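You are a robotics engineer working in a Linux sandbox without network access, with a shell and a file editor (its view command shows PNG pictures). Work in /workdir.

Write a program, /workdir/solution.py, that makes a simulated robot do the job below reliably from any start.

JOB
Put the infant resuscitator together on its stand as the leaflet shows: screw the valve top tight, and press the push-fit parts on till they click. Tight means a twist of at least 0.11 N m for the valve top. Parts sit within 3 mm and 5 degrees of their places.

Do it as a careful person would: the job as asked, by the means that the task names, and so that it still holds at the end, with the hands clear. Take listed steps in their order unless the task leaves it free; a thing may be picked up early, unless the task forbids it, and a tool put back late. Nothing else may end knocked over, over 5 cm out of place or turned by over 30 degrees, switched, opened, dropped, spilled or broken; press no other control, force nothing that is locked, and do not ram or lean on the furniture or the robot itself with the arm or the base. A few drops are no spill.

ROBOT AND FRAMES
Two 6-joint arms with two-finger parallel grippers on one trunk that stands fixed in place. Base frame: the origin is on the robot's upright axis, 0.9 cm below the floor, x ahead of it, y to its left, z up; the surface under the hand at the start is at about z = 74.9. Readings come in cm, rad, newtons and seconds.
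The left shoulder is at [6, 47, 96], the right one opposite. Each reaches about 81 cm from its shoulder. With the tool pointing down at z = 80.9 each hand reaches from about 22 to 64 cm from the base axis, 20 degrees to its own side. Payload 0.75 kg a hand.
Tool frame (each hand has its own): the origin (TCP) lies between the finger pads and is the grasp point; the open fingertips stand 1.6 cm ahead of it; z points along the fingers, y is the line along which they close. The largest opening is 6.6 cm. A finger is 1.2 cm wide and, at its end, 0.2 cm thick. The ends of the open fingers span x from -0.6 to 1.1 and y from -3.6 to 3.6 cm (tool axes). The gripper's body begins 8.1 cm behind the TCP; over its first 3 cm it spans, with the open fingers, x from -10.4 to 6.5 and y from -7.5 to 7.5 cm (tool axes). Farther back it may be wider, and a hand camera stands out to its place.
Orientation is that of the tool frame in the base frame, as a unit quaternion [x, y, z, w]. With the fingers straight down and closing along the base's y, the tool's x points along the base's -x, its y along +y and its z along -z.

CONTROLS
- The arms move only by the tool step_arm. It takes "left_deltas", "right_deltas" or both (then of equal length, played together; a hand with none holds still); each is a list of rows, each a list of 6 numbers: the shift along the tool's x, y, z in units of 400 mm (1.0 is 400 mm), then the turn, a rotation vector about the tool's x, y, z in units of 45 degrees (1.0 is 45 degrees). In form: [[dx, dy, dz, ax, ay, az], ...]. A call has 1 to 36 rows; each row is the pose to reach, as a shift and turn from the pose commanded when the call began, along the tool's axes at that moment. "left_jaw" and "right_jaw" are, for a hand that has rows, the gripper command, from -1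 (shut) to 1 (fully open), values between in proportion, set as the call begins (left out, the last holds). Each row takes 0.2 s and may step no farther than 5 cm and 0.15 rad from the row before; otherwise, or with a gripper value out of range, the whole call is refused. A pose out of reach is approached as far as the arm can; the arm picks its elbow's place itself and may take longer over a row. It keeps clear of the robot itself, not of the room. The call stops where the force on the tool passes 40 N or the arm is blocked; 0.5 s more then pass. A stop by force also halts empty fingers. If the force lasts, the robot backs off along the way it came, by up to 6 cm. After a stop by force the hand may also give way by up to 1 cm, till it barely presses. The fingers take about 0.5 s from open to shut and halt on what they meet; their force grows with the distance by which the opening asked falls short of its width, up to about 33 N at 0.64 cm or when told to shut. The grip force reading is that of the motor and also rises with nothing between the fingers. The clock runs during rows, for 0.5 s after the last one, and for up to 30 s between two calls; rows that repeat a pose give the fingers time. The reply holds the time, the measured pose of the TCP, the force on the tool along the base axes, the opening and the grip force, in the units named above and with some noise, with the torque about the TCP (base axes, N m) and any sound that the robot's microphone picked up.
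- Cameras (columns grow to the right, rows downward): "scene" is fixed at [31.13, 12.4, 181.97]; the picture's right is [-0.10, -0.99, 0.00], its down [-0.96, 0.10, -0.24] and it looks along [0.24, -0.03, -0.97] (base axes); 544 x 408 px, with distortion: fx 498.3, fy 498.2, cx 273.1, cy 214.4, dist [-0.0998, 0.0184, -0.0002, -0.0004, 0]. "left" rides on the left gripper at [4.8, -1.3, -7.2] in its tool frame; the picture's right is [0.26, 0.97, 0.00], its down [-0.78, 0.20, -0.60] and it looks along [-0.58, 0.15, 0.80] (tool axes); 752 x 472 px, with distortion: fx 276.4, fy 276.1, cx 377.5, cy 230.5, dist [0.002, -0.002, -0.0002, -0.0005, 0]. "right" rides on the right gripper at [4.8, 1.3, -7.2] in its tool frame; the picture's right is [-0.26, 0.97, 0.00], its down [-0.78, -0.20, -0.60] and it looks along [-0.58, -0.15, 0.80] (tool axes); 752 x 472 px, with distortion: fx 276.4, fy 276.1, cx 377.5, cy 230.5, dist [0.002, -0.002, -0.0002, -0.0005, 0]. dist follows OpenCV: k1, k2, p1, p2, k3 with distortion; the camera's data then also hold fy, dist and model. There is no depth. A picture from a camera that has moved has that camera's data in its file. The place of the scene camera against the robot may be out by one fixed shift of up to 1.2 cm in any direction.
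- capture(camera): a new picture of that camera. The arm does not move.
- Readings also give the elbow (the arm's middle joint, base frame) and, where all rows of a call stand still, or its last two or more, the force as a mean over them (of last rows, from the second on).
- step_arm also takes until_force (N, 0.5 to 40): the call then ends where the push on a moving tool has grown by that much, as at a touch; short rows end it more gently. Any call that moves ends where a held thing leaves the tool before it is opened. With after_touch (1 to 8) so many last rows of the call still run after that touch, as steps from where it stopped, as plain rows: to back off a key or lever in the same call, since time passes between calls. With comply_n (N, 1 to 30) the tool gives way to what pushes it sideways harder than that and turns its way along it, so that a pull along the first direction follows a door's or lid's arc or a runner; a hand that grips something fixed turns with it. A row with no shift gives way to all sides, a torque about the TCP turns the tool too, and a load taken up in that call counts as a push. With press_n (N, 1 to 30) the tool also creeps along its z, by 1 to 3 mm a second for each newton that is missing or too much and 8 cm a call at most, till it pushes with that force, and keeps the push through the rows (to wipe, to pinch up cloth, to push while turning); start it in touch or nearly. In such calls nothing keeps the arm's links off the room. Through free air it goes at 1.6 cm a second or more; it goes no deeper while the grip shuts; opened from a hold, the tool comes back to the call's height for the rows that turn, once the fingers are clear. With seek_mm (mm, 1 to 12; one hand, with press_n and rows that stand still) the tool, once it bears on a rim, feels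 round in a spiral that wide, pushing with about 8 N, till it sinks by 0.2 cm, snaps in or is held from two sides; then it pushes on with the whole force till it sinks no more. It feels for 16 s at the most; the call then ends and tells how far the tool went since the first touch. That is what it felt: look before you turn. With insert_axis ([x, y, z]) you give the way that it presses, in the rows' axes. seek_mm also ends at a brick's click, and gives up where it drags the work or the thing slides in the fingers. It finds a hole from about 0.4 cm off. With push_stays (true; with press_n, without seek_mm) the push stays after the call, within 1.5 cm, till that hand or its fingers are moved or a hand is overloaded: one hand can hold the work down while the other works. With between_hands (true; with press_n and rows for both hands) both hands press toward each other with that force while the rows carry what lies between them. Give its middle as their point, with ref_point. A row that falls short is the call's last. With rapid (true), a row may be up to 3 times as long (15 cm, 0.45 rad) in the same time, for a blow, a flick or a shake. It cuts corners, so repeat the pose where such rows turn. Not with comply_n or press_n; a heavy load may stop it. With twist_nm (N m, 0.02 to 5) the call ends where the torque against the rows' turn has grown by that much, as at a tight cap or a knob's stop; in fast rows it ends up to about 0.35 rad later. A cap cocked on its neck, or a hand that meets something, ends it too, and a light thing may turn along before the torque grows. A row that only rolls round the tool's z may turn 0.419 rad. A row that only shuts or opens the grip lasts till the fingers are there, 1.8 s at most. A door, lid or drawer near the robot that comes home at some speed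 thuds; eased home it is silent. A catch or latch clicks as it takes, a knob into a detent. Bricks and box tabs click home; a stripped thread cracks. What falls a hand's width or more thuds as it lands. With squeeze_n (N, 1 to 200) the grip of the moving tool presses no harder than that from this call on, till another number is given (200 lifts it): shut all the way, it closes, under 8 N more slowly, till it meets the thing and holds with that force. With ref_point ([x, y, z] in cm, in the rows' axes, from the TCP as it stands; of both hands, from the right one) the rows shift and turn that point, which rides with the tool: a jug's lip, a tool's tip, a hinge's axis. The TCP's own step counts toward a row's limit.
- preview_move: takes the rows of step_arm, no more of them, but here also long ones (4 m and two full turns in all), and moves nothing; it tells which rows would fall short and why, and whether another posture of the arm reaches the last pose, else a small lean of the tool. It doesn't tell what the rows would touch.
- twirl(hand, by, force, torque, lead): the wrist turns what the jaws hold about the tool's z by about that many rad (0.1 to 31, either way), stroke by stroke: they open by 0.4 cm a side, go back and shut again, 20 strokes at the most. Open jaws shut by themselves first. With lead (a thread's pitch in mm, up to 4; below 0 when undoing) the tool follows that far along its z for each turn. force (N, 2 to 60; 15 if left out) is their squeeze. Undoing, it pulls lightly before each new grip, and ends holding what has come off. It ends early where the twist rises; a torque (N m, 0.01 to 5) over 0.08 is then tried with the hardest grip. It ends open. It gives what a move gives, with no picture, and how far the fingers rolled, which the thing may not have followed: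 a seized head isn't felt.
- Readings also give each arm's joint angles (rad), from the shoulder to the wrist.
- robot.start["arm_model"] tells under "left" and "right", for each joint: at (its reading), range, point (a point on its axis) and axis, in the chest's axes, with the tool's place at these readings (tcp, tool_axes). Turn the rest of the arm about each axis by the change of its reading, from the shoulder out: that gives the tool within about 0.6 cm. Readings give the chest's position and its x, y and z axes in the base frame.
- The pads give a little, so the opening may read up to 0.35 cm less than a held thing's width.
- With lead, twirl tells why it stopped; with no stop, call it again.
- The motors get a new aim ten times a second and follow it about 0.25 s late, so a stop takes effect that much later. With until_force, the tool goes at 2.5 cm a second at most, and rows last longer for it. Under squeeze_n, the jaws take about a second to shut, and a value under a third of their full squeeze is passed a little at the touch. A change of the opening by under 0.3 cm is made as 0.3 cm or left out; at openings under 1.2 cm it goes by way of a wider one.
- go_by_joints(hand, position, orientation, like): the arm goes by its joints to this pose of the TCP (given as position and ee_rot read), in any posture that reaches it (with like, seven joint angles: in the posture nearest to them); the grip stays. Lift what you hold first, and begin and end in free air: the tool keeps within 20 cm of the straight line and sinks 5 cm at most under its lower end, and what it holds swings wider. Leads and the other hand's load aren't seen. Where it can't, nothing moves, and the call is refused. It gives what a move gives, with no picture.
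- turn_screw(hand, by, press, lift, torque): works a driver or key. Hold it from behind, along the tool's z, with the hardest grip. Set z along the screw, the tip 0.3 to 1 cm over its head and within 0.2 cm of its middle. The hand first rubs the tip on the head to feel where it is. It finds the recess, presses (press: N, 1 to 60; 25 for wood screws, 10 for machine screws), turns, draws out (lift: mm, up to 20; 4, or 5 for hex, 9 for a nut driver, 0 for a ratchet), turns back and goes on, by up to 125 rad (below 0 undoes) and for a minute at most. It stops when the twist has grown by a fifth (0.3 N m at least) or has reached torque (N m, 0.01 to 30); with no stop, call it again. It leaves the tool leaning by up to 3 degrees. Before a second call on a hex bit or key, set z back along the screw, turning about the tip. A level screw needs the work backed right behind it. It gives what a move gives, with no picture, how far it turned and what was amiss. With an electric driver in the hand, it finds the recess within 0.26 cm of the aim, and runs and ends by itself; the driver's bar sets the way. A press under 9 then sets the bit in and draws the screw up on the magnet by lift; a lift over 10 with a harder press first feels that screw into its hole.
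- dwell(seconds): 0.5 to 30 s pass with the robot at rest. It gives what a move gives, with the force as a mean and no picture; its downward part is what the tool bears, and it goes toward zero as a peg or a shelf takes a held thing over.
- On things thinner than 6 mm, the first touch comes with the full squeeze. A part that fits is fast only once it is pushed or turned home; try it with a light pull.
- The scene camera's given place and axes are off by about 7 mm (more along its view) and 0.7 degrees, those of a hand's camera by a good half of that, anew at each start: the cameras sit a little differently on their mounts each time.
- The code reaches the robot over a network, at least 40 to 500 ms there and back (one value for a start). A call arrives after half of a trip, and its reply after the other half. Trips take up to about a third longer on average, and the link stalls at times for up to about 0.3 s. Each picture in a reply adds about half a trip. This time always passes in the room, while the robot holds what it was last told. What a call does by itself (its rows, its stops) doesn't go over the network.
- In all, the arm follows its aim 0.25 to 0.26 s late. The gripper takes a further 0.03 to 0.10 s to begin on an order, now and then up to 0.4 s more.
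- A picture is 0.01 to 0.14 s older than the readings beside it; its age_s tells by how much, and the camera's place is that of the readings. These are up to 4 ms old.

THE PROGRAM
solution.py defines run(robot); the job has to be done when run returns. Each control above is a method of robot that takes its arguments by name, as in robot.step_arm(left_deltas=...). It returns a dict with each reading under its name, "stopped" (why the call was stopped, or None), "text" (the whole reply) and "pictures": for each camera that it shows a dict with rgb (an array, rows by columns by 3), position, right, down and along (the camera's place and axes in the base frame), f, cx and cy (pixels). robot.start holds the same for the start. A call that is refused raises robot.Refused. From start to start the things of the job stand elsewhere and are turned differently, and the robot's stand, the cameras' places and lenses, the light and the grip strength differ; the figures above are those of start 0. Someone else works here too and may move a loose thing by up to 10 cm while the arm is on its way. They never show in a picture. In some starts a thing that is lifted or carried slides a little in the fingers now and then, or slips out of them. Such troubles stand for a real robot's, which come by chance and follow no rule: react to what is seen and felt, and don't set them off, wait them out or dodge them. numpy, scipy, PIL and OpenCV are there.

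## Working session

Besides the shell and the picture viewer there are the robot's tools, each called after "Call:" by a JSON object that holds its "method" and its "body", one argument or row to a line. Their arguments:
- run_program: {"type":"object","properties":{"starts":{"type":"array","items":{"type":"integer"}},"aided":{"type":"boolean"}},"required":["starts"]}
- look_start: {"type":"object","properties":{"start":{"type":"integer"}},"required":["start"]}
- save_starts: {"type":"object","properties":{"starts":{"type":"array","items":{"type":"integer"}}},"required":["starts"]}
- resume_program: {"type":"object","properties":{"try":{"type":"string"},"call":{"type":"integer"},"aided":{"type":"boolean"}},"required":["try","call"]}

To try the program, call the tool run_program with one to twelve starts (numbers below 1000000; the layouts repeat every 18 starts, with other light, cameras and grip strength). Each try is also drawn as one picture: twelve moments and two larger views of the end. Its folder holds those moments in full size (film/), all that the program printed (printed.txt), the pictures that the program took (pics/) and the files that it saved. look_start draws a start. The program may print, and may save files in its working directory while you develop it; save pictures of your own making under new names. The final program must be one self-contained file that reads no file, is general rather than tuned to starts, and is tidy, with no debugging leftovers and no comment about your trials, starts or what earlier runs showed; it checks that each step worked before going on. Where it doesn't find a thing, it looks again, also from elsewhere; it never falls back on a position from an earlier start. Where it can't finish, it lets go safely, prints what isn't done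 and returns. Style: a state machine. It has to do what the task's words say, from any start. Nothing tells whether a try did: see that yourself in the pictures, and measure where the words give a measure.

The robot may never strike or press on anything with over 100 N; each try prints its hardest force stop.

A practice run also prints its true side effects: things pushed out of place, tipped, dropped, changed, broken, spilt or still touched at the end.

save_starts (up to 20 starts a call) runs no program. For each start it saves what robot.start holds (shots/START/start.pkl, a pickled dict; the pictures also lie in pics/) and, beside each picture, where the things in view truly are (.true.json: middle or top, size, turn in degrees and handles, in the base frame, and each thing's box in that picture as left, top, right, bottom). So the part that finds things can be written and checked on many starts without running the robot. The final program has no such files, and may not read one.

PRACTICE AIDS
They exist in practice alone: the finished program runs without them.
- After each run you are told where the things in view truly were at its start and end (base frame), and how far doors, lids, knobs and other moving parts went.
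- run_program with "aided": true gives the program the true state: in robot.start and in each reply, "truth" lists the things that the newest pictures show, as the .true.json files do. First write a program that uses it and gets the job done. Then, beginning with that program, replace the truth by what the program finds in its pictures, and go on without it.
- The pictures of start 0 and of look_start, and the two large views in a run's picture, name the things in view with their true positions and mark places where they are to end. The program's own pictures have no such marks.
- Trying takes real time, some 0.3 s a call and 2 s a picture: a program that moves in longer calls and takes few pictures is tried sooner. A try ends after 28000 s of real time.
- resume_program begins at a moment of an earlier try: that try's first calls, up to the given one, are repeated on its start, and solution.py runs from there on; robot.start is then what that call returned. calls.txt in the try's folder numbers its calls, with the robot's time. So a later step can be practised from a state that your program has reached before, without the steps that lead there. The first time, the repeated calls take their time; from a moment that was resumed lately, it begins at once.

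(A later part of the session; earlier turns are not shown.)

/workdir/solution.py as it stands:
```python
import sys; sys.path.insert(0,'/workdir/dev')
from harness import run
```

Call:
{"method": "run_program", "body": {
  "starts": [91,92,93,94,96,97,98,99,100,101,105,120],
  "aided": true
}}

```text
start 91: the program ran to its end; ended at 1847 s after 804 calls; force stops 0; side effects: none; picture: runs/035_start91/film.png
truly, at the start (base frame, cm): resuscitator stand middle [40.6, -13.4, 75.9], turned -179.0 degrees; intake housing middle [56.3, 30.0, 77.1], turned 6.0 degrees; intake disc middle [38.0, 28.2, 74.7], turned 171.0 degrees; lip valve middle [31.2, -27.8, 75.3], turned 14.0 degrees; membrane ring middle [30.1, -33.9, 74.6], turned -45.0 degrees; resuscitator bag middle [56.2, 17.0, 78.0], turned 171.0 degrees; valve body middle [48.4, 12.8, 76.9], turned 106.0 degrees; valve top middle [38.5, -42.7, 77.4], turned 137.0 degrees; exhaust diverter middle [47.2, -36.1, 75.7], turned -142.0 degrees; face mask middle [46.9, -55.2, 76.9], turned 92.0 degrees; pressure limiter middle [39.6, -49.1, 75.9], turned 27.0 degrees; valve parts tray middle [41.9, -44.3, 74.8], turned -101.0 degrees; bag parts tray middle [50.1, 11.3, 74.8], turned -85.0 degrees; resuscitator leaflet middle [71.6, -37.2, 87.3], turned -91.0 degrees; theatre towel middle [56.8, -74.6, 76.3], its own corners [[54.6, -76.5, 74.1], [50.5, -84.9, 77.3], [59.5, -82.0, 77.9], [61.8, -67.4, 74.1]], 19% lying open
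truly, at the end (base frame, cm): resuscitator stand middle [34.0, -9.4, 75.9], turned 179.0 degrees; lip valve middle [34.0, -9.5, 95.3], turned -76.0 degrees; resuscitator bag middle [34.0, -9.5, 85.4], turned 155.0 degrees; valve body middle [34.0, -11.5, 92.7], turned -90.0 degrees; valve top middle [34.0, -9.5, 96.2], turned 69.0 degrees; exhaust diverter middle [34.0, -8.9, 96.0], turned -90.0 degrees; face mask middle [34.0, -9.5, 98.8], turned 162.0 degrees; pressure limiter middle [33.9, -14.5, 94.7], turned -119.0 degrees; valve parts tray middle [41.9, -44.3, 74.8], turned -101.0 degrees; resuscitator leaflet middle [71.6, -37.2, 87.3], turned -91.0 degrees
The resuscitator is put together.

start 92: the program ran to its end; ended at 1857 s after 825 calls; force stops 0; side effects: none; picture: runs/035_start92/film.png
truly, at the start (base frame, cm): resuscitator stand middle [53.7, -9.6, 76.8], turned 77.0 degrees; intake housing middle [45.1, 15.9, 78.8], turned -129.0 degrees; intake disc middle [46.1, 22.7, 76.4], turned 18.0 degrees; lip valve middle [34.8, -27.3, 76.2], turned 145.0 degrees; membrane ring middle [43.0, -56.8, 75.5], turned 124.0 degrees; resuscitator bag middle [61.7, 24.9, 79.0], turned 163.0 degrees; valve body middle [59.9, 9.9, 77.8], turned 34.0 degrees; valve top middle [38.2, -38.3, 78.3], turned -176.0 degrees; exhaust diverter middle [44.5, -43.4, 76.6], turned 95.0 degrees; face mask middle [28.4, -43.2, 77.0], turned 71.0 degrees; pressure limiter middle [39.4, -50.7, 76.8], turned -73.0 degrees; valve parts tray middle [41.3, -42.4, 75.7], turned -99.0 degrees; resuscitator leaflet middle [67.0, -44.3, 88.2], turned -102.0 degrees; theatre towel middle [47.4, -75.2, 77.2], its own corners [[44.9, -76.7, 75.0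], [39.6, -84.3, 78.2], [49.0, -82.9, 78.8], [53.4, -68.8, 75.0]], 19% lying open
truly, at the end (base frame, cm): resuscitator stand middle [37.8, -3.8, 76.8], turned 83.0 degrees; resuscitator bag middle [37.9, -3.9, 86.3], turned 108.0 degrees; valve body middle [37.7, -5.9, 93.6], turned -94.0 degrees; valve top middle [37.9, -3.9, 97.1], turned -89.0 degrees; exhaust diverter middle [37.9, -3.3, 96.9], turned -94.0 degrees; face mask middle [37.9, -3.9, 99.7], turned -9.0 degrees; pressure limiter middle [37.5, -8.9, 95.6], turned -118.0 degrees; valve parts tray middle [41.3, -42.4, 75.7], turned -99.0 degrees; resuscitator leaflet middle [67.0, -44.3, 88.2], turned -102.0 degrees; theatre towel middle [47.4, -75.2, 77.2], its own corners [[44.9, -76.7, 75.0], [39.6, -84.3, 78.2], [49.0, -82.9, 78.8], [53.4, -68.8, 75.0]], 19% lying open; bag parts tray middle [53.0, 19.5, 75.7], turned -106.0 degrees
pick: the valve top is no longer where it was
The resuscitator is put together.

start 93: the program ran to its end; ended at 1894 s after 918 calls; force stops 0; side effects: none; picture: runs/035_start93/film.png
truly, at the start (base frame, cm): resuscitator stand middle [52.8, -0.7, 74.8], turned 103.0 degrees; intake housing middle [44.5, 35.5, 76.8], turned -169.0 degrees; intake disc middle [48.6, 21.0, 74.4], turned -110.0 degrees; lip valve middle [53.7, -42.4, 74.3], turned -159.0 degrees; membrane ring middle [37.5, -42.6, 74.4], turned 87.0 degrees; resuscitator bag middle [52.4, 33.9, 76.9], turned -173.0 degrees; valve body middle [58.7, 18.0, 75.0], turned 107.0 degrees; valve top middle [37.7, -29.1, 76.3], turned 175.0 degrees; exhaust diverter middle [44.8, -27.8, 74.7], turned -99.0 degrees; face mask middle [36.5, -35.9, 75.8], turned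 159.0 degrees; pressure limiter middle [53.1, -20.2, 74.1], turned -39.0 degrees; valve parts tray middle [40.5, -33.2, 73.7], turned -99.0 degrees; resuscitator leaflet middle [71.6, -25.0, 86.3], turned -100.0 degrees; bag parts tray middle [48.7, 27.4, 73.7], turned -108.0 degrees
truly, at the end (base frame, cm): resuscitator stand middle [38.0, -3.1, 74.8], turned 122.0 degrees; intake housing middle [38.0, -3.2, 77.3], turned 150.0 degrees; lip valve middle [38.0, -3.1, 94.3], turned -117.0 degrees; resuscitator bag middle [38.0, -3.2, 84.3], turned 104.0 degrees; valve body middle [36.3, -4.2, 91.6], turned -147.0 degrees; valve top middle [38.0, -3.2, 95.1], turned -64.0 degrees; exhaust diverter middle [38.4, -2.9, 94.9], turned -147.0 degrees; face mask middle [38.0, -3.2, 97.8], turned 104.0 degrees; pressure limiter middle [33.8, -5.9, 93.6], turned -123.0 degrees; valve parts tray middle [40.5, -33.2, 73.7], turned -99.0 degrees; bag parts tray middle [48.7, 27.4, 73.7], turned -108.0 degrees; theatre towel middle [54.5, -65.9, 75.2], its own corners [[52.1, -67.6, 73.1], [47.4, -75.6, 76.2], [56.6, -73.4, 76.8], [59.9, -59.1, 73.1]], 19% lying open
pull_stand: the stand is no longer where it was
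The resuscitator is put together.

start 94: the program ran to its end; ended at 1595 s after 831 calls; force stops 0; side effects: none; picture: runs/035_start94/film.png
truly, at the start (base frame, cm): resuscitator stand middle [52.1, 1.8, 75.4], turned -72.0 degrees; intake housing middle [54.8, 17.6, 76.6], turned 129.0 degrees; intake disc middle [43.6, 24.9, 75.0], turned 149.0 degrees; lip valve middle [57.5, -17.0, 75.7], turned 177.0 degrees; membrane ring middle [60.7, -21.9, 74.9], turned 107.0 degrees; resuscitator bag middle [38.6, 32.0, 77.5], turned -79.0 degrees; valve body middle [55.4, 37.3, 76.4], turned -8.0 degrees; valve top middle [48.2, -28.4, 76.9], turned -80.0 degrees; exhaust diverter middle [61.6, -35.0, 75.2], turned 6.0 degrees; face mask middle [39.0, -16.7, 75.6], turned -5.0 degrees; pressure limiter middle [66.3, -29.6, 74.6], turned -79.0 degrees; valve parts tray middle [53.6, -27.4, 74.3], turned -80.0 degrees; bag parts tray middle [47.8, 31.3, 74.3], turned -67.0 degrees; resuscitator leaflet middle [82.9, -14.4, 86.9], turned -93.0 degrees
truly, at the end (base frame, cm): resuscitator stand middle [39.0, -2.3, 75.4], turned -69.0 degrees; lip valve middle [39.0, -2.3, 94.9], turned 168.0 degrees; resuscitator bag middle [39.0, -2.4, 84.9], turned 115.0 degrees; valve top middle [39.0, -2.4, 95.7], turned -47.0 degrees; exhaust diverter middle [38.8, -1.8, 95.5], turned -71.0 degrees; face mask middle [39.0, -2.4, 98.3], turned -76.0 degrees; pressure limiter middle [40.7, -7.1, 94.2], turned -151.0 degrees; bag parts tray middle [47.8, 31.3, 74.3], turned -67.0 degrees; valve parts tray middle [53.5, -27.4, 74.3], turned -80.0 degrees
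The resuscitator is put together.

start 96: the program ran to its end; ended at 1684 s after 843 calls; force stops 0; side effects: none; picture: runs/035_start96/film.png
truly, at the start (base frame, cm): resuscitator stand middle [58.3, -12.0, 76.6], turned -53.0 degrees; intake housing middle [53.8, 22.5, 78.6], turned 177.0 degrees; intake disc middle [55.1, 30.0, 76.2], turned -144.0 degrees; lip valve middle [56.6, -31.4, 76.0], turned 40.0 degrees; membrane ring middle [36.1, -39.2, 76.1], turned -24.0 degrees; resuscitator bag middle [71.5, 28.1, 78.7], turned 76.0 degrees; valve body middle [65.9, 18.7, 77.6], turned 86.0 degrees; valve top middle [36.7, -33.5, 78.1], turned -109.0 degrees; exhaust diverter middle [40.7, -26.6, 76.4], turned -33.0 degrees; face mask middle [43.8, -39.3, 77.6], turned 10.0 degrees; pressure limiter middle [50.7, -50.3, 75.8], turned -145.0 degrees; valve parts tray middle [41.8, -35.3, 75.5], turned -109.0 degrees; bag parts tray middle [62.2, 24.3, 75.5], turned -101.0 degrees
truly, at the end (base frame, cm): resuscitator stand middle [43.5, -7.2, 76.6], turned -47.0 degrees; intake housing middle [43.4, -7.3, 79.1], turned 119.0 degrees; resuscitator bag middle [43.4, -7.3, 86.1], turned 160.0 degrees; valve body middle [42.0, -8.7, 93.4], turned -136.0 degrees; valve top middle [43.4, -7.3, 96.9], turned -177.0 degrees; exhaust diverter middle [43.8, -6.9, 96.6], turned -136.0 degrees; face mask middle [43.4, -7.3, 99.5], turned -39.0 degrees; pressure limiter middle [39.8, -10.7, 95.4], turned 153.0 degrees; valve parts tray middle [41.8, -35.3, 75.5], turned -109.0 degrees; theatre towel middle [54.3, -67.3, 77.0], its own corners [[51.8, -68.7, 74.8], [46.4, -76.3, 78.0], [55.8, -75.0, 78.5], [60.3, -60.9, 74.8]],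 19% lying open
The resuscitator is put together.

start 97: the program ran to its end; ended at 2158 s after 1109 calls; force stops 0; side effects: none; picture: runs/035_start97/film.png
truly, at the start (base frame, cm): resuscitator stand middle [50.8, 3.3, 75.0], turned -25.0 degrees; intake housing middle [39.9, 26.8, 77.0], turned -101.0 degrees; intake disc middle [28.9, 25.4, 73.8], turned -40.0 degrees; lip valve middle [57.4, -25.7, 75.2], turned 6.0 degrees; membrane ring middle [51.0, -35.2, 74.5], turned -76.0 degrees; resuscitator bag middle [39.0, 35.9, 77.1], turned 145.0 degrees; valve body middle [50.3, 26.6, 76.0], turned -13.0 degrees; valve top middle [49.2, -28.2, 76.5], turned -76.0 degrees; exhaust diverter middle [55.6, -19.3, 74.8], turned -122.0 degrees; face mask middle [43.0, -34.1, 75.2], turned 20.0 degrees; pressure limiter middle [66.2, -21.3, 74.2], turned 113.0 degrees; valve parts tray middle [54.6, -26.8, 73.9], turned -76.0 degrees; bag parts tray middle [43.5, 28.7, 73.9], turned -79.0 degrees; resuscitator leaflet middle [76.8, -7.5, 86.4], turned -79.0 degrees
truly, at the end (base frame, cm): resuscitator stand middle [38.5, 2.5, 75.0], turned -29.0 degrees; intake housing middle [38.5, 2.5, 77.5], turned 153.0 degrees; resuscitator bag middle [38.5, 2.5, 84.5], turned 88.0 degrees; valve body middle [37.5, 0.7, 91.8], turned -119.0 degrees; valve top middle [38.5, 2.5, 95.3], turned 26.0 degrees; exhaust diverter middle [38.8, 3.0, 95.1], turned -118.0 degrees; face mask middle [38.5, 2.5, 97.9], turned 95.0 degrees; pressure limiter middle [36.1, -1.9, 93.8], turned -138.0 degrees; bag parts tray middle [43.5, 28.7, 73.9], turned -79.0 degrees; valve parts tray middle [54.6, -26.8, 73.9], turned -76.0 degrees
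pick: the face mask is no longer where it was
pick: the fingers have no good hold on the face mask
pick: the fingers have no good hold on the face mask
The resuscitator is put together.

start 98: the program ran to its end; ended at 1723 s after 791 calls; force stops 0; side effects: none; picture: runs/035_start98/film.png
truly, at the start (base frame, cm): resuscitator stand middle [50.4, 1.2, 76.8], turned 68.0 degrees; intake housing middle [37.2, 42.6, 78.0], turned 44.0 degrees; intake disc middle [61.8, 20.8, 75.6], turned 177.0 degrees; lip valve middle [41.1, -14.7, 76.2], turned -4.0 degrees; membrane ring middle [43.3, -38.1, 76.3], turned -175.0 degrees; resuscitator bag middle [45.4, 31.5, 78.9], turned -9.0 degrees; valve body middle [51.5, 24.6, 77.8], turned -98.0 degrees; valve top middle [44.3, -31.7, 78.3], turned -82.0 degrees; exhaust diverter middle [51.3, -22.4, 76.6], turned 162.0 degrees; face mask middle [55.3, -40.4, 77.8], turned -123.0 degrees; pressure limiter middle [44.6, -21.6, 76.8], turned 145.0 degrees; bag parts tray middle [48.3, 30.6, 75.7], turned -98.0 degrees; valve parts tray middle [49.8, -30.9, 75.7], turned -82.0 degrees
truly, at the end (base frame, cm): resuscitator stand middle [40.0, 3.8, 76.8], turned 67.0 degrees; lip valve middle [40.0, 3.9, 96.3], turned -55.0 degrees; resuscitator bag middle [40.0, 3.9, 86.3], turned 129.0 degrees; valve body middle [39.3, 2.0, 93.6], turned -112.0 degrees; valve top middle [40.0, 3.9, 97.1], turned -131.0 degrees; exhaust diverter middle [40.2, 4.4, 96.9], turned -111.0 degrees; face mask middle [40.0, 3.9, 99.7], turned -140.0 degrees; pressure limiter middle [38.2, -0.8, 95.6], turned -118.0 degrees; bag parts tray middle [48.3, 30.6, 75.7], turned -98.0 degrees; valve parts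 tray middle [49.8, -30.9, 75.7], turned -82.0 degrees; theatre towel middle [65.0, -59.9, 77.2], its own corners [[62.9, -61.9, 75.0], [59.3, -70.5, 78.2], [68.1, -67.0, 78.8], [69.4, -52.4, 75.0]], 19% lying open
pick: the valve body is no longer where it was
The resuscitator is put together.

start 99: the program ran to its end; ended at 1625 s after 813 calls; force stops 0; side effects: none; picture: runs/035_start99/film.png
truly, at the start (base frame, cm): resuscitator stand middle [47.0, -4.0, 75.3], turned -5.0 degrees; intake housing middle [32.3, 28.0, 77.3], turned 20.0 degrees; intake disc middle [47.9, 33.0, 74.9], turned -79.0 degrees; lip valve middle [22.9, -12.2, 74.7], turned -11.0 degrees; membrane ring middle [29.7, -33.5, 74.8], turned 8.0 degrees; resuscitator bag middle [63.8, 14.5, 76.6], turned 156.0 degrees; valve body middle [43.6, 23.0, 76.3], turned -87.0 degrees; valve top middle [30.1, -21.9, 76.8], turned 12.0 degrees; exhaust diverter middle [38.9, -20.2, 75.1], turned -14.0 degrees; face mask middle [38.6, -41.8, 75.5], turned -29.0 degrees; pressure limiter middle [44.8, -34.9, 74.5], turned 136.0 degrees; valve parts tray middle [33.2, -26.9, 74.2], turned -100.0 degrees; bag parts tray middle [42.6, 28.9, 74.2], turned -114.0 degrees; resuscitator leaflet middle [67.0, -25.9, 86.8], turned -96.0 degrees
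truly, at the end (base frame, cm): resuscitator stand middle [37.7, -3.2, 75.3], turned 1.0 degrees; intake housing middle [37.7, -3.3, 77.8], turned -101.0 degrees; resuscitator bag middle [37.7, -3.3, 84.8], turned -131.0 degrees; valve body middle [37.7, -5.3, 92.1], turned -90.0 degrees; valve top middle [37.7, -3.3, 95.6], turned -79.0 degrees; exhaust diverter middle [37.7, -2.7, 95.4], turned -89.0 degrees; face mask middle [37.7, -3.3, 98.2], turned -83.0 degrees; pressure limiter middle [37.7, -8.3, 94.1], turned -145.0 degrees; theatre towel middle [45.0, -60.3, 75.7], its own corners [[42.6, -61.9, 73.5], [37.8, -69.9, 76.7], [47.0, -67.8, 77.3], [50.5, -53.5, 73.5]], 19% lying open; bag parts tray middle [42.6, 28.9, 74.2], turned -114.0 degrees; valve parts tray middle [33.2, -26.9, 74.2], turned -100.0 degrees; resuscitator leaflet middle [67.0, -25.9, 86.8], turned -96.0 degrees
The resuscitator is put together.

start 100: the program ran to its end; ended at 1711 s after 811 calls; force stops 0; side effects: none; picture: runs/035_start100/film.png
truly, at the start (base frame, cm): resuscitator stand middle [42.9, 1.9, 76.5], turned 24.0 degrees; intake housing middle [41.5, 31.1, 78.5], turned 84.0 degrees; intake disc middle [39.9, 25.0, 76.1], turned -167.0 degrees; lip valve middle [56.7, -16.4, 76.0], turned 69.0 degrees; membrane ring middle [34.6, -35.6, 76.1], turned -81.0 degrees; resuscitator bag middle [50.7, 24.9, 78.6], turned 32.0 degrees; valve body middle [35.9, 42.6, 76.7], turned 54.0 degrees; valve top middle [30.8, -29.2, 78.0], turned 118.0 degrees; exhaust diverter middle [42.5, -26.7, 76.4], turned -102.0 degrees; face mask middle [45.6, -34.9, 77.5], turned 31.0 degrees; pressure limiter middle [55.6, -28.7, 75.8], turned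 -179.0 degrees; bag parts tray middle [45.9, 28.7, 75.4], turned -103.0 degrees; valve parts tray middle [38.9, -27.6, 75.4], turned -81.0 degrees
truly, at the end (base frame, cm): resuscitator stand middle [36.8, 2.4, 76.5], turned 20.0 degrees; lip valve middle [36.9, 2.3, 96.0], turned 91.0 degrees; resuscitator bag middle [36.8, 2.3, 86.1], turned 93.0 degrees; valve body middle [37.5, 0.5, 93.4], turned -69.0 degrees; valve top middle [36.8, 2.3, 96.9], turned 25.0 degrees; exhaust diverter middle [36.6, 2.9, 96.6], turned -70.0 degrees; face mask middle [36.8, 2.3, 99.5], turned 2.0 degrees; pressure limiter middle [38.6, -2.3, 95.4], turned -91.0 degrees; valve parts tray middle [38.9, -27.6, 75.4], turned -81.0 degrees; bag parts tray middle [45.9, 28.7, 75.4], turned -103.0 degrees; theatre towel middle [58.0, -59.5, 77.0], its own corners [[55.8, -61.4, 74.8], [51.8, -69.8, 78.0], [60.8, -66.8, 78.5], [62.8, -52.2, 74.8]], 19% lying open
The resuscitator is put together.

start 101: the program ran to its end; ended at 1989 s after 858 calls; force stops 0; side effects: none; picture: runs/035_start101/film.png
truly, at the start (base frame, cm): resuscitator stand middle [49.6, 2.5, 76.1], turned -154.0 degrees; intake housing middle [55.3, 20.5, 78.1], turned 82.0 degrees; intake disc middle [48.4, 31.1, 75.7], turned -87.0 degrees; lip valve middle [61.3, -25.7, 76.3], turned 179.0 degrees; membrane ring middle [51.0, -40.3, 75.6], turned -172.0 degrees; resuscitator bag middle [55.8, 31.9, 78.2], turned -172.0 degrees; valve body middle [64.4, 20.2, 77.1], turned 7.0 degrees; valve top middle [44.2, -30.2, 77.6], turned -115.0 degrees; exhaust diverter middle [54.7, -25.8, 75.9], turned -119.0 degrees; face mask middle [61.5, -38.1, 77.1], turned -51.0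 degrees; pressure limiter middle [44.1, -23.0, 76.1], turned -161.0 degrees; bag parts tray middle [54.1, 28.6, 75.0], turned -91.0 degrees; valve parts tray middle [52.7, -32.3, 75.0], turned -86.0 degrees
truly, at the end (base frame, cm): resuscitator stand middle [42.2, -4.9, 76.1], turned -152.0 degrees; lip valve middle [42.1, -5.0, 95.5], turned -141.0 degrees; resuscitator bag middle [42.2, -5.0, 85.6], turned 75.0 degrees; valve top middle [42.2, -5.0, 96.4], turned -43.0 degrees; exhaust diverter middle [41.9, -4.5, 96.2], turned -60.0 degrees; face mask middle [42.2, -5.0, 99.0], turned -10.0 degrees; pressure limiter middle [44.7, -9.3, 94.9], turned -78.0 degrees; valve parts tray middle [52.7, -32.3, 75.0], turned -86.0 degrees; bag parts tray middle [54.1, 28.6, 75.0], turned -91.0 degrees; theatre towel middle [65.3, -59.4, 76.5], its own corners [[63.1, -61.3, 74.3], [59.2, -69.8, 77.5], [68.2, -66.7, 78.1], [69.9, -52.0, 74.3]], 19% lying open
pick: the intake disc is no longer where it was
The resuscitator is put together.

start 105: the program ran to its end; ended at 1639 s after 759 calls; force stops 0; side effects: none; picture: runs/035_start105/film.png
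truly, at the start (base frame, cm): resuscitator stand middle [41.9, -2.7, 76.1], turned 179.0 degrees; intake housing middle [63.6, 22.2, 78.1], turned -136.0 degrees; intake disc middle [48.0, 35.8, 75.7], turned -122.0 degrees; lip valve middle [34.5, -30.5, 75.6], turned 95.0 degrees; membrane ring middle [43.3, -39.6, 75.7], turned -23.0 degrees; resuscitator bag middle [56.1, 36.0, 78.3], turned -100.0 degrees; valve body middle [56.0, 21.9, 77.1], turned -29.0 degrees; valve top middle [45.4, -23.8, 77.6], turned 90.0 degrees; exhaust diverter middle [53.9, -23.0, 76.0], turned -86.0 degrees; face mask middle [59.2, -31.2, 77.1], turned -133.0 degrees; pressure limiter middle [49.0, -31.1, 76.2], turned -173.0 degrees; valve parts tray middle [50.8, -29.3, 75.0], turned -86.0 degrees; theatre towel middle [62.3, -59.6, 76.5], its own corners [[60.1, -61.5, 74.4], [56.1, -69.9, 77.5], [65.1, -66.9, 78.1], [67.0, -52.3, 74.4]], 19% lying open; resuscitator leaflet middle [80.7, -19.0, 87.6], turned -107.0 degrees
truly, at the end (base frame, cm): resuscitator stand middle [39.9, -4.0, 76.1], turned 180.0 degrees; intake housing middle [39.8, -4.0, 78.6], turned -174.0 degrees; resuscitator bag middle [39.8, -4.0, 85.6], turned 75.0 degrees; valve body middle [39.8, -6.0, 92.9], turned -92.0 degrees; valve top middle [39.8, -4.0, 96.4], turned 113.0 degrees; exhaust diverter middle [39.9, -3.4, 96.2], turned -92.0 degrees; face mask middle [39.8, -4.0, 99.1], turned -93.0 degrees; valve parts tray middle [50.8, -29.3, 75.0], turned -86.0 degrees; theatre towel middle [62.3, -59.6, 76.5], its own corners [[60.1, -61.5, 74.4], [56.1, -69.9, 77.5], [65.1, -66.9, 78.1], [67.0, -52.3, 74.4]], 19% lying open; bag parts tray middle [55.3, 27.8, 75.0], turned -77.0 degrees
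The resuscitator is put together.

start 120: the program ran to its end; ended at 1632 s after 860 calls; force stops 0; side effects: none; picture: runs/035_start120/film.png
truly, at the start (base frame, cm): resuscitator stand middle [41.7, 14.4, 74.9], turned 20.0 degrees; intake housing middle [54.1, 26.6, 76.1], turned 160.0 degrees; intake disc middle [37.8, 46.8, 74.5], turned 50.0 degrees; lip valve middle [55.9, -19.6, 75.1], turned 71.0 degrees; membrane ring middle [50.6, -9.7, 74.4], turned -3.0 degrees; resuscitator bag middle [57.3, 42.5, 76.2], turned -10.0 degrees; valve body middle [29.9, 42.6, 75.9], turned 154.0 degrees; valve top middle [47.9, -17.5, 76.4], turned -167.0 degrees; exhaust diverter middle [61.6, -9.6, 74.7], turned 71.0 degrees; face mask middle [63.9, -25.1, 75.9], turned -158.0 degrees; pressure limiter middle [48.8, -28.2, 74.9], turned 90.0 degrees; bag parts tray middle [40.7, 38.4, 73.8], turned -85.0 degrees
truly, at the end (base frame, cm): resuscitator stand middle [37.7, 3.4, 74.9], turned 20.0 degrees; resuscitator bag middle [37.7, 3.3, 84.4], turned 84.0 degrees; valve body middle [38.4, 1.5, 91.7], turned -70.0 degrees; valve top middle [37.7, 3.3, 95.2], turned -144.0 degrees; exhaust diverter middle [37.5, 3.9, 95.0], turned -69.0 degrees; face mask middle [37.7, 3.3, 97.8], turned -119.0 degrees; pressure limiter middle [39.5, -1.3, 93.7], turned -121.0 degrees; bag parts tray middle [40.7, 38.4, 73.8], turned -85.0 degrees
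The resuscitator is put together.
```

```bash
cd /workdir; for d in runs/035_start*; do echo "== $d: $(grep STATE $d/log.txt | awk '{print $3}' | sort | uniq -c | awk '$2~/insert|put_down|press_home|squeeze|mend|recover|search|screw|square|pull/{printf "%s:%s ",$2,$1}')"; grep '!!' $d/log.txt | grep -v "heard: snap'\]" | cut -c1-130; done; awk '/STATE approach face mask/{f=1} /STATE sight_side_arm pressure/{f=0} f' runs/035_start97/log.txt | grep -E "STATE|PRINT|jaw|!!|see .*mask|found.*mask|hold" | cut -c1-140 | head -70
```

```text
== runs/035_start100: insert:10 press_home:2 pull_stand:1 screw:4 search:1 square_up:1 squeeze_home:1 
70   !! MOVED resuscitator stand [42.9, 1.9, 76.5] [36.8, 2.4, 76.5] 0
84   !! MOVED resuscitator bag [50.7, 24.9, 78.6] [50.6, 26.4, 78.7] 90
== runs/035_start101: insert:10 press_home:2 pull_stand:1 recover:1 screw:4 search:1 square_up:1 squeeze_home:1 
71   !! MOVED resuscitator stand [49.6, 2.5, 76.1] [42.2, -4.9, 76.1] 0
91   !! MOVED resuscitator bag [55.8, 31.9, 78.2] [56.0, 30.4, 78.2] 90
159   !! MOVED intake disc [48.4, 31.1, 75.7] [50.7, 37.7, 75.7] 0
== runs/035_start105: insert:11 pull_stand:1 screw:4 search:1 square_up:1 squeeze_home:1 
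64   !! MOVED resuscitator stand [41.9, -2.7, 76.1] [39.9, -4.0, 76.1] 0
80   !! MOVED resuscitator bag [56.1, 36.0, 78.3] [54.2, 35.0, 78.2] 90
== runs/035_start120: insert:11 press_home:1 pull_stand:1 put_down:1 screw:4 search:1 square_up:2 squeeze_home:1 
69   !! MOVED resuscitator stand [41.7, 14.4, 74.9] [37.7, 3.4, 74.9] 0
657   !! MOVED exhaust diverter [61.5, -9.6, 79.4] [52.1, -21.1, 74.7] 0
== runs/035_start91: insert:10 press_home:1 pull_stand:1 put_down:1 screw:4 search:1 square_up:1 squeeze_home:1 
65   !! MOVED resuscitator stand [40.6, -13.4, 75.9] [34.0, -9.4, 75.9] 0
268   !! MOVED valve body [48.5, 12.8, 81.9] [57.9, 38.5, 76.1] 0
== runs/035_start92: insert:10 press_home:3 pull_stand:1 recover:1 screw:4 search:1 square_up:1 squeeze_home:1 
74   !! MOVED resuscitator stand [53.7, -9.6, 76.8] [37.8, -3.8, 76.8] 0
375   !! MOVED valve top [38.2, -38.3, 78.3] [37.4, -44.0, 78.3] 0
== runs/035_start93: insert:11 press_home:2 pull_stand:2 recover:1 screw:4 search:1 square_up:1 squeeze_home:1 
53   !! MOVED resuscitator stand [52.8, -0.7, 74.8] [51.5, -9.9, 74.8] 0
137   !! MOVED resuscitator stand [51.5, -9.9, 74.8] [38.0, -3.1, 74.8] 0
== runs/035_start94: insert:10 press_home:1 pull_stand:1 put_down:1 screw:5 search:1 square_up:1 squeeze_home:1 
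70   !! MOVED resuscitator stand [52.1, 1.8, 75.4] [39.0, -2.3, 75.4] 0
754   !! MOVED pressure limiter [66.2, -29.5, 79.3] [52.8, -26.7, 75.5] 90
== runs/035_start96: insert:12 pull_stand:1 put_down:1 screw:4 search:1 square_up:1 squeeze_home:1 
74   !! MOVED resuscitator stand [58.3, -12.0, 76.6] [43.5, -7.2, 76.6] 0
286   !! MOVED valve body [65.8, 18.8, 82.5] [57.1, 46.6, 76.8] 0
== runs/035_start97: insert:16 press_home:1 pull_stand:1 put_down:1 recover:3 screw:4 search:2 square_up:1 squeeze_home:1 
71   !! MOVED resuscitator stand [50.8, 3.3, 75.0] [38.5, 2.5, 75.0] 0
892   !! MOVED face mask [43.0, -34.1, 75.2] [39.2, -27.6, 75.3] 68
1046   !! MOVED pressure limiter [66.0, -21.4, 78.7] [52.1, -27.2, 75.0] 90
== runs/035_start98: insert:10 press_home:1 pull_stand:1 recover:1 screw:4 search:1 square_up:1 squeeze_home:1 
72   !! MOVED resuscitator stand [50.4, 1.2, 76.8] [40.0, 3.8, 76.8] 0
232   !! MOVED valve body [51.5, 24.6, 77.8] [51.4, 30.1, 77.8] 0
== runs/035_start99: insert:10 press_home:2 pull_stand:1 screw:4 search:1 square_up:2 squeeze_home:1 
73   !! MOVED resuscitator stand [47.0, -4.0, 75.3] [37.7, -3.2, 75.3] 0
887 STATE approach face mask t 1590 cpu 126
890    see right face mask q 0.84 sh 1.00 d 21 moved [-0.03 -0.02 -0.  ] err [ 0.12  0.07 -0.01] tilt 0.0/0
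890 STATE pick face mask t 1604 cpu 126
890    dbg hold right 0.74 30.0 0.0 [ 0.07  0.55  1.93  0.7   0.87 -2.22]
892   !! MOVED face mask [43.0, -34.1, 75.2] [39.2, -27.6, 75.3] 68
892    see right face mask q 0.07 sh 1.00 d 15 moved [0. 0. 0.] err [ 3.92 -6.43 -0.11] tilt 0.0/68
892 PRINT pick: the face mask is no longer where it was
892 STATE recover face mask t 1613 cpu 127
901 STATE approach face mask t 1643 cpu 128
903    see right face mask q 0.12 sh 1.00 d 27 moved [0. 0. 0.] err [ 3.93 -6.43 -0.11] tilt 0.0/68
903    found face mask [ 39.36 -27.54  75.34] tilt 68 true [39.2, -27.6, 75.3] 68
903    see right face mask q 0.71 sh 0.91 d 25 moved [-0.07  0.02 -0.  ] err [0.1  0.08 0.04] tilt 68.1/68
903 STATE approach face mask t 1648 cpu 130
905    see right face mask q 0.75 sh 1.00 d 20 moved [-0.03  0.05 -0.01] err [0.07 0.13 0.03] tilt 68.1/68
905 STATE pick face mask t 1653 cpu 130
905    dbg hold right 0.32 65.0 0.0 [0.47 0.48 1.95 0.08 0.72 1.45]
907    see right face mask q 0.70 sh 1.00 d 15 moved [-0.01 -0.06  0.01] err [0.06 0.07 0.04] tilt 68.1/68
909    see right face mask q 0.71 sh 1.00 d 12 moved [ 0.  0. -0.] err [0.06 0.08 0.04] tilt 68.1/68
911    jaw right (0, 6) gap 5.42 force 7.7
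912    jaw right (0, 200.0) gap 5.35 force 32.4
913    jaw right (6.6,) gap 6.55 force 0.1
913 PRINT pick: the fingers have no good hold on the face mask
913 STATE recover face mask t 1674 cpu 132
916    jaw right (6.6,) gap 6.55 force 0.1
921 STATE approach face mask t 1703 cpu 132
923    see right face mask q 0.77 sh 1.00 d 20 moved [-0.23 -0.09 -0.  ] err [0.13 0.19 0.03] tilt 68.1/68
923 STATE pick face mask t 1709 cpu 133
923    dbg hold right -0.56 40.0 0.08 [0.25 0.58 1.87 0.58 0.96 0.99]
925    see right face mask q 0.69 sh 1.00 d 16 moved [-0.04 -0.03 -0.  ] err [0.1  0.16 0.03] tilt 68.0/68
927    see right face mask q 0.68 sh 1.00 d 13 moved [-0.01 -0.    0.  ] err [0.09 0.16 0.03] tilt 68.0/68
931    jaw right (0, 6) gap 5.54 force 6.6
932    jaw right (0, 200.0) gap 5.48 force 31.0
933    jaw right (6.6,) gap 6.58 force 0.1
933 PRINT pick: the fingers have no good hold on the face mask
933 STATE recover face mask t 1733 cpu 134
936    jaw right (6.6,) gap 6.58 force 0.0
943 STATE search face mask t 1765 cpu 135
966    found face mask [ 39.31 -27.39  75.34] tilt 68 true [39.2, -27.5, 75.3] 69
966    see right face mask q 0.78 sh 1.00 d 41 moved [ 0.  0. -0.] err [0.11 0.12 0.04] tilt 68.1/69
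966    see right face mask q 0.67 sh 1.00 d 42 moved [-0.01 -0.01 -0.01] err [0.1  0.1  0.03] tilt 68.1/69
966    see right face mask q 0.73 sh 1.00 d 44 moved [ 0.   -0.01 -0.01] err [0.11 0.09 0.02] tilt 68.2/69
966    see right face mask q 0.71 sh 1.00 d 45 moved [-0.01 -0.01 -0.08] err [ 0.09  0.08 -0.06] tilt 68.2/69
966    see left face mask q 0.77 sh 0.54 d 61 moved [0. 0. 0.] err [ 0.09  0.08 -0.06] tilt 68.2/69
966    see scene face mask q 0.71 sh 1.00 d 134 moved [ 0.   -0.02 -0.  ] err [ 0.09  0.06 -0.06] tilt 68.2/69
966 STATE approach face mask t 1810 cpu 165
968    see right face mask q 0.78 sh 1.00 d 26 moved [-0.01  0.11  0.01] err [ 0.09  0.17 -0.05] tilt 68.2/69
968 STATE pick face mask t 1846 cpu 165
968    dbg hold right -0.79 85.0 0.0 [ 0.66  0.5   1.94 -0.42  0.78  2.  ]
971    see right face mask q 0.72 sh 1.00 d 14 moved [ 0.05 -0.07  0.04] err [ 0.13  0.1  -0.01] tilt 68.2/69
973    see right face mask q 0.78 sh 1.00 d 11 moved [ 0.01 -0.    0.01] err [ 0.14  0.1  -0.01] tilt 68.2/69
978    jaw right (0, 6) gap 5.38 force 7.2
979    jaw right (0, 200.0) gap 5.32 force 31.0
981    see right face mask q 0.57 sh 0.96 d 9 moved [ 0.01  0.   -0.11] err [0.05 0.23 0.12] tilt 64.9/65
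981 STATE carry face mask t 1879 cpu 167
985 STATE align face mask t 1907 cpu 168
986    see right face mask q 0.57 sh 0.95 d 10 moved [ 0.13  0.06 -0.08] err [-0.05  0.16 -0.04] tilt 3.0/3
988    see left face mask q 0.75 sh 0.58 d 24 moved [0.06 0.02 0.06] err [0.01 0.18 0.02] tilt 2.9/3
989    see right face mask q 0.56 sh 0.94 d 9 moved [ 0.    0.01 -0.  ] err [ 0.05  0.12 -0.02] tilt 3.0/3
991    see left face mask q 0.73 sh 0.55 d 25 moved [ 0.01 -0.    0.03] err [ 0.02  0.07 -0.02] tilt 0.1/0
992    see right face mask q 0.52 sh 0.95 d 10 moved [0.01 0.   0.01] err [ 0.04  0.06 -0.04] tilt 0.1/0
992 STATE insert face mask t 1912 cpu 170
998    see right face mask q 0.59 sh 0.95 d 10 moved [0.08 0.03 0.04] err [0.18 0.18 0.02] tilt 0.7/0
999    see left face mask q 0.73 sh 0.57 d 25 moved [-0.08 -0.03 -0.02] err [0.1  0.14 0.  ] tilt 0.8/0
1000    see right face mask q 0.58 sh 0.95 d 10 moved [0.02 0.01 0.  ] err [ 0.1   0.16 -0.01] tilt 0.8/0
1006    see right face mask q 0.62 sh 0.95 d 10 moved [0.05 0.02 0.01] err [ 0.15  0.19 -0.06] tilt 1.1/1
1007    see left face mask q 0.71 sh 0.61 d 26 moved [-0.05 -0.03 -0.  ] err [ 0.1   0.15 -0.06] tilt 0.9/1
1008    see right face mask q 0.61 sh 0.95 d 10 moved [0.01 0.   0.  ] err [ 0.1   0.16 -0.07] tilt 1.0/1
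1008 STATE push face mask t 1932 cpu 172
1015   !! ['heard: snap']
1015 STATE release face mask t 1942 cpu 172
```

```bash
cd /workdir; for s in 100 105; do grep -B7 -A2 "MOVED resuscitator bag" runs/035_start$s/log.txt | cut -c1-150; done; grep -h "STATE insert" runs/03[235]_start*/log.txt | sed 's/.*insert //; s/ t .*//' | sort | uniq -c; grep "STATE insert\|dbg seen" runs/035_start97/log.txt | cut -c1-70 | tr '\n' ';'
```

```text
75    see left intake housing q 0.71 sh 1.00 d 17 moved [0.02 0.01 0.03] err [-0.2  -0.17  0.13] tilt 0.1/0
76    line left miss [-0.12  0.03 -0.1 ] q [-0.42  0.33  2.   -0.01  0.72  0.09] dq [ 0.3  1.4  1.9 -2.2  1.1 -4.3] lean 5
77    see left intake housing q 0.73 sh 1.00 d 14 moved [0.   0.01 0.01] err [-0.2  -0.16  0.14] tilt 0.1/0
78    line left miss [-0.07 -0.05  0.01] q [-0.42  0.38  2.   -0.02  0.68  0.1 ] dq [-1.1  2.1 -4.5 -2.   9.4 -0.1] lean 5
81    jaw left (0, 6) gap 4.31 force 7.7
82    jaw left (0, 200.0) gap 4.23 force 30.5
83    line left miss [-0.05  0.   -0.16] q [-0.42  0.27  1.97 -0.01  0.83  0.1 ] dq [-0.1  5.  -1.3 -0.9  1.5 -1.3] lean 5
84   !! MOVED resuscitator bag [50.7, 24.9, 78.6] [50.6, 26.4, 78.7] 90
84    see left intake housing q 0.73 sh 0.92 d 13 moved [ 0.04 -0.04 -0.02] err [-0.13 -0.15  0.06] tilt 0.4/0
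84 STATE carry intake housing t 237 cpu 49
70    line left miss [-0.12  0.05 -0.23] q [-0.43  0.86  1.11  0.11  0.75 -0.25] dq [ 0.7  2.5  1.2 -3.4  2.4  6.4] lean 25
71    see left intake housing q 0.66 sh 1.00 d 13 moved [-0.03  0.   -0.01] err [ 0.27 -0.25 -0.21] tilt 0.1/0
74    line left miss [-0.11 -0.11 -0.15] q [-0.44  0.89  1.12  0.12  0.7  -0.26] dq [-2.2  2.   0.6 -0.  -0.1  1.8] lean 25
76    jaw left (0, 6) gap 4.27 force 6.9
77    jaw left (0, 200.0) gap 4.2 force 30.8
78    line left miss [ 0.12  0.2  -0.22] q [-0.44  0.88  1.16  0.15  0.67 -0.28] dq [ 3.1  5.1 -2.1  3.1 -2.4 -3.6] lean 25
79    line left miss [-0.02 -0.17 -0.64] q [-0.44  0.82  1.12  0.14  0.79 -0.27] dq [ -4.4  17.7 -13.8   7.    6.8  -6. ] lean 25
80   !! MOVED resuscitator bag [56.1, 36.0, 78.3] [54.2, 35.0, 78.2] 90
80    see left intake housing q 0.69 sh 0.92 d 12 moved [ 0.01 -0.01  0.  ] err [ 0.32 -0.24 -0.32] tilt 0.8/1
80 STATE carry intake housing t 238 cpu 48
     36 bag
     38 exhaust diverter
     35 face mask
     58 intake disc
     36 intake housing
     38 lip valve
     36 membrane ring
     38 pressure limiter
     37 valve body
     35 valve top
99 STATE insert intake housing t 271 cpu 57;112    dbg seen [0.03 0.04 1.84] 0.23;124    dbg seen [-0.03 -0.1   0.01] 0.16;156 STATE insert intake disc t 370 cpu 62;176    dbg seen [0.2  0.04 1.55] 0.24;184 STATE insert intake disc t 399 cpu 64;220    dbg seen [ 0.12 -0.05  1.46] 1.1;228 STATE insert intake disc t 452 cpu 66;252    dbg seen [ 0.28 -0.08  1.53] 0.46;262 STATE insert intake disc t 491 cpu 68;276    dbg seen [0.22 0.1  1.53] 0.4;284 STATE insert intake disc t 513 cpu 70;304    dbg seen [0.17 0.03 1.54] 0.52;312 STATE insert intake disc t 544 cpu 72;332    dbg seen [ 0.15 -0.1   1.41] 0.8;342 STATE insert intake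 disc t 579 cpu 74;358    dbg seen [-0.05  0.03  0.89] 0.62;363    dbg seen [-0.    0.05  0.05] 0.28;397 STATE insert bag t 701 cpu 81;425    dbg seen [0.04 0.02 0.55] 0.47;432    dbg seen [0.1  0.02 0.17] 0.26;473 STATE insert valve body t 829 cpu 87;492    dbg seen [0.1  0.06 0.63] 0.21;498    dbg seen [0.1  0.1  0.03] 0.53;552 STATE insert lip valve t 960 cpu 95;564    dbg seen [-0.02 -0.04  0.13] 1.52;599 STATE insert valve top t 1050 cpu 101;614    dbg seen [0.1  0.   0.61] 0.82;618    dbg seen [0.04 0.   0.46] 1.02;807 STATE insert membrane ring t 1458 cpu 115;821    dbg seen [-0.05  0.04  3.15] 0.92;855 STATE insert exhaust diverter t 1544 cpu 122;870    dbg seen [0.02 0.03 1.57] 0.92;876    dbg seen [-0.   -0.01  0.12] 0.15;992 STATE insert face mask t 1912 cpu 170;1000    dbg seen [-0.01 -0.04  1.31] 0.83;1008    dbg seen [ 0.03 -0.03  0.15] 0.92;1067 STATE insert pressure limiter t 2061 cpu 181;1076    dbg seen [-0.05  0.04  0.24] 1.5;1082    dbg seen [ 0.01 -0.02  0.1 ] 0.28;
```

```bash
cd /workdir; cat build.py; sed -n 1,60p src/a_geometry.py; grep -n "dbg\|truth" src/*.py | cut -c1-120; awk 'length>120{print FILENAME":"FNR": "length}' src/*.py | tr '\n' ' '; python -m pyflakes --version; python -m pylint --version; python -m flake8 --version
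```

```text
import glob,sys
src=''.join(open(f).read() for f in sorted(glob.glob('/workdir/src/?_*.py')))
open('/workdir/dev/main.py','w').write(src)
if 'final' in sys.argv: open('/workdir/solution.py','w').write(src)
else: open('/workdir/solution.py','w').write("import sys; sys.path.insert(0,'/workdir/dev')\nfrom harness import run\n")
print(src.count('\n'),'lines')
"""Puts the infant resuscitator together on its stand.

Lengths are in cm, angles in rad.  A pose is a 4 x 4 matrix; a small change of a pose is six numbers,
a shift and then a rotation vector.  The state machine is the class Job at the end of the file.
"""
import collections
import functools
import itertools
from dataclasses import dataclass

import cv2
import numpy as np
from scipy.optimize import linear_sum_assignment
from scipy.spatial import ConvexHull, cKDTree
from scipy.spatial.transform import Rotation


# ---------------------------------------------------------------------------------------------
# Geometry
# ---------------------------------------------------------------------------------------------

X, Y, Z = 0, 1, 2
UP = np.array([0.0, 0.0, 1.0])
norm = np.linalg.norm


def unit(v):
    v = np.asarray(v, float)
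    return v / np.maximum(norm(v, axis=-1, keepdims=True), 1e-12)


def shift(x=0.0, y=0.0, z=0.0):
    """Pure shifts; arrays give arrays of poses."""
    by = np.stack(np.broadcast_arrays(x, y, z), -1)
    pose = np.tile(np.eye(4), by.shape[:-1] + (1, 1))
    pose[..., :3, 3] = by
    return pose


def spin(axis, angle):
    """Pure turns about one of the axes; an array gives an array of poses."""
    i, j = (axis + 1) % 3, (axis + 2) % 3
    pose = np.zeros(np.shape(angle) + (4, 4))
    pose[..., axis, axis] = pose[..., 3, 3] = 1
    pose[..., i, i] = pose[..., j, j] = np.cos(angle)
    pose[..., j, i] = np.sin(angle)
    pose[..., i, j] = -pose[..., j, i]
    return pose


def inv(pose):
    back = np.eye(4)
    back[:3, :3] = pose[:3, :3].T
    back[:3, 3] = -pose[:3, 3] @ pose[:3, :3]
    return back


def put(pose, points):
    """Points given in a pose's frame, in the frame that the pose is given in."""
    return np.asarray(points, float) @ pose[:3, :3].T + pose[:3, 3]
src/f_world.py:148:        dbg('knob', *votes)
src/f_world.py:309:                    dbg('way', wanted, detours) if wanted < 1 else 0
src/f_world.py:377:        dbg('press', force, put(self.pose, point) - put(pose, point), self.arm.link.reply[self.side +
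src/g_search.py:191:            dbg('guess', guess.kind.name, guess.quality, guess.centre, np.degrees(lean(guess.pose)))
src/h_job.py:228:        dbg(here, spots[i], left[i], right[i], cost[0], cost[i])
src/h_job.py:340:        dbg('hold', hand.side, cost.min(), np.degrees(tilt[cost.argmin()]), slant[fair][cost.argmin()],
src/h_job.py:449:            dbg('lower', stalls, self.astray()[:3, 3], hand.arm.gap, self.link.reply[hand.side + '_ft_f
src/h_job.py:462:            dbg('seen', self.astray()[:3, 3], np.degrees(lean(self.astray())))
src/h_job.py:494:        dbg('CHECK', kind.name, seen, self.fast, self.astray()[:3, 3], np.degrees(lean(self.astray())),
src/h_job.py:609:        dbg('stroke', self.astray()[:3, 3], np.degrees(np.pi - lean(pose)), truth(TOP), truth(BODY))
src/h_job.py:617:                dbg('tight', angle, self.twist(5), self.height())
src/h_job.py:638:        dbg('askew', np.degrees(askew), truth(BODY), truth(STAND))
src/b_parts.py:35: 133 src/b_parts.py:60: 121 src/b_parts.py:111: 123 src/c_arm.py:136: 124 src/e_vision.py:242: 122 src/f_world.py:35: 122 src/f_world.py:78: 124 src/f_world.py:144: 125 src/f_world.py:216: 125 src/f_world.py:336: 121 src/g_search.py:49: 127 src/g_search.py:61: 124 src/g_search.py:78: 124 src/g_search.py:140: 128 src/g_search.py:172: 125 src/g_search.py:182: 123 src/h_job.py:175: 122 src/h_job.py:190: 122 src/h_job.py:340: 121 src/h_job.py:494: 152 src/h_job.py:651: 124 
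python3.13: No module named pyflakes
python3.13: No module named pylint
python3.13: No module named flake8
```

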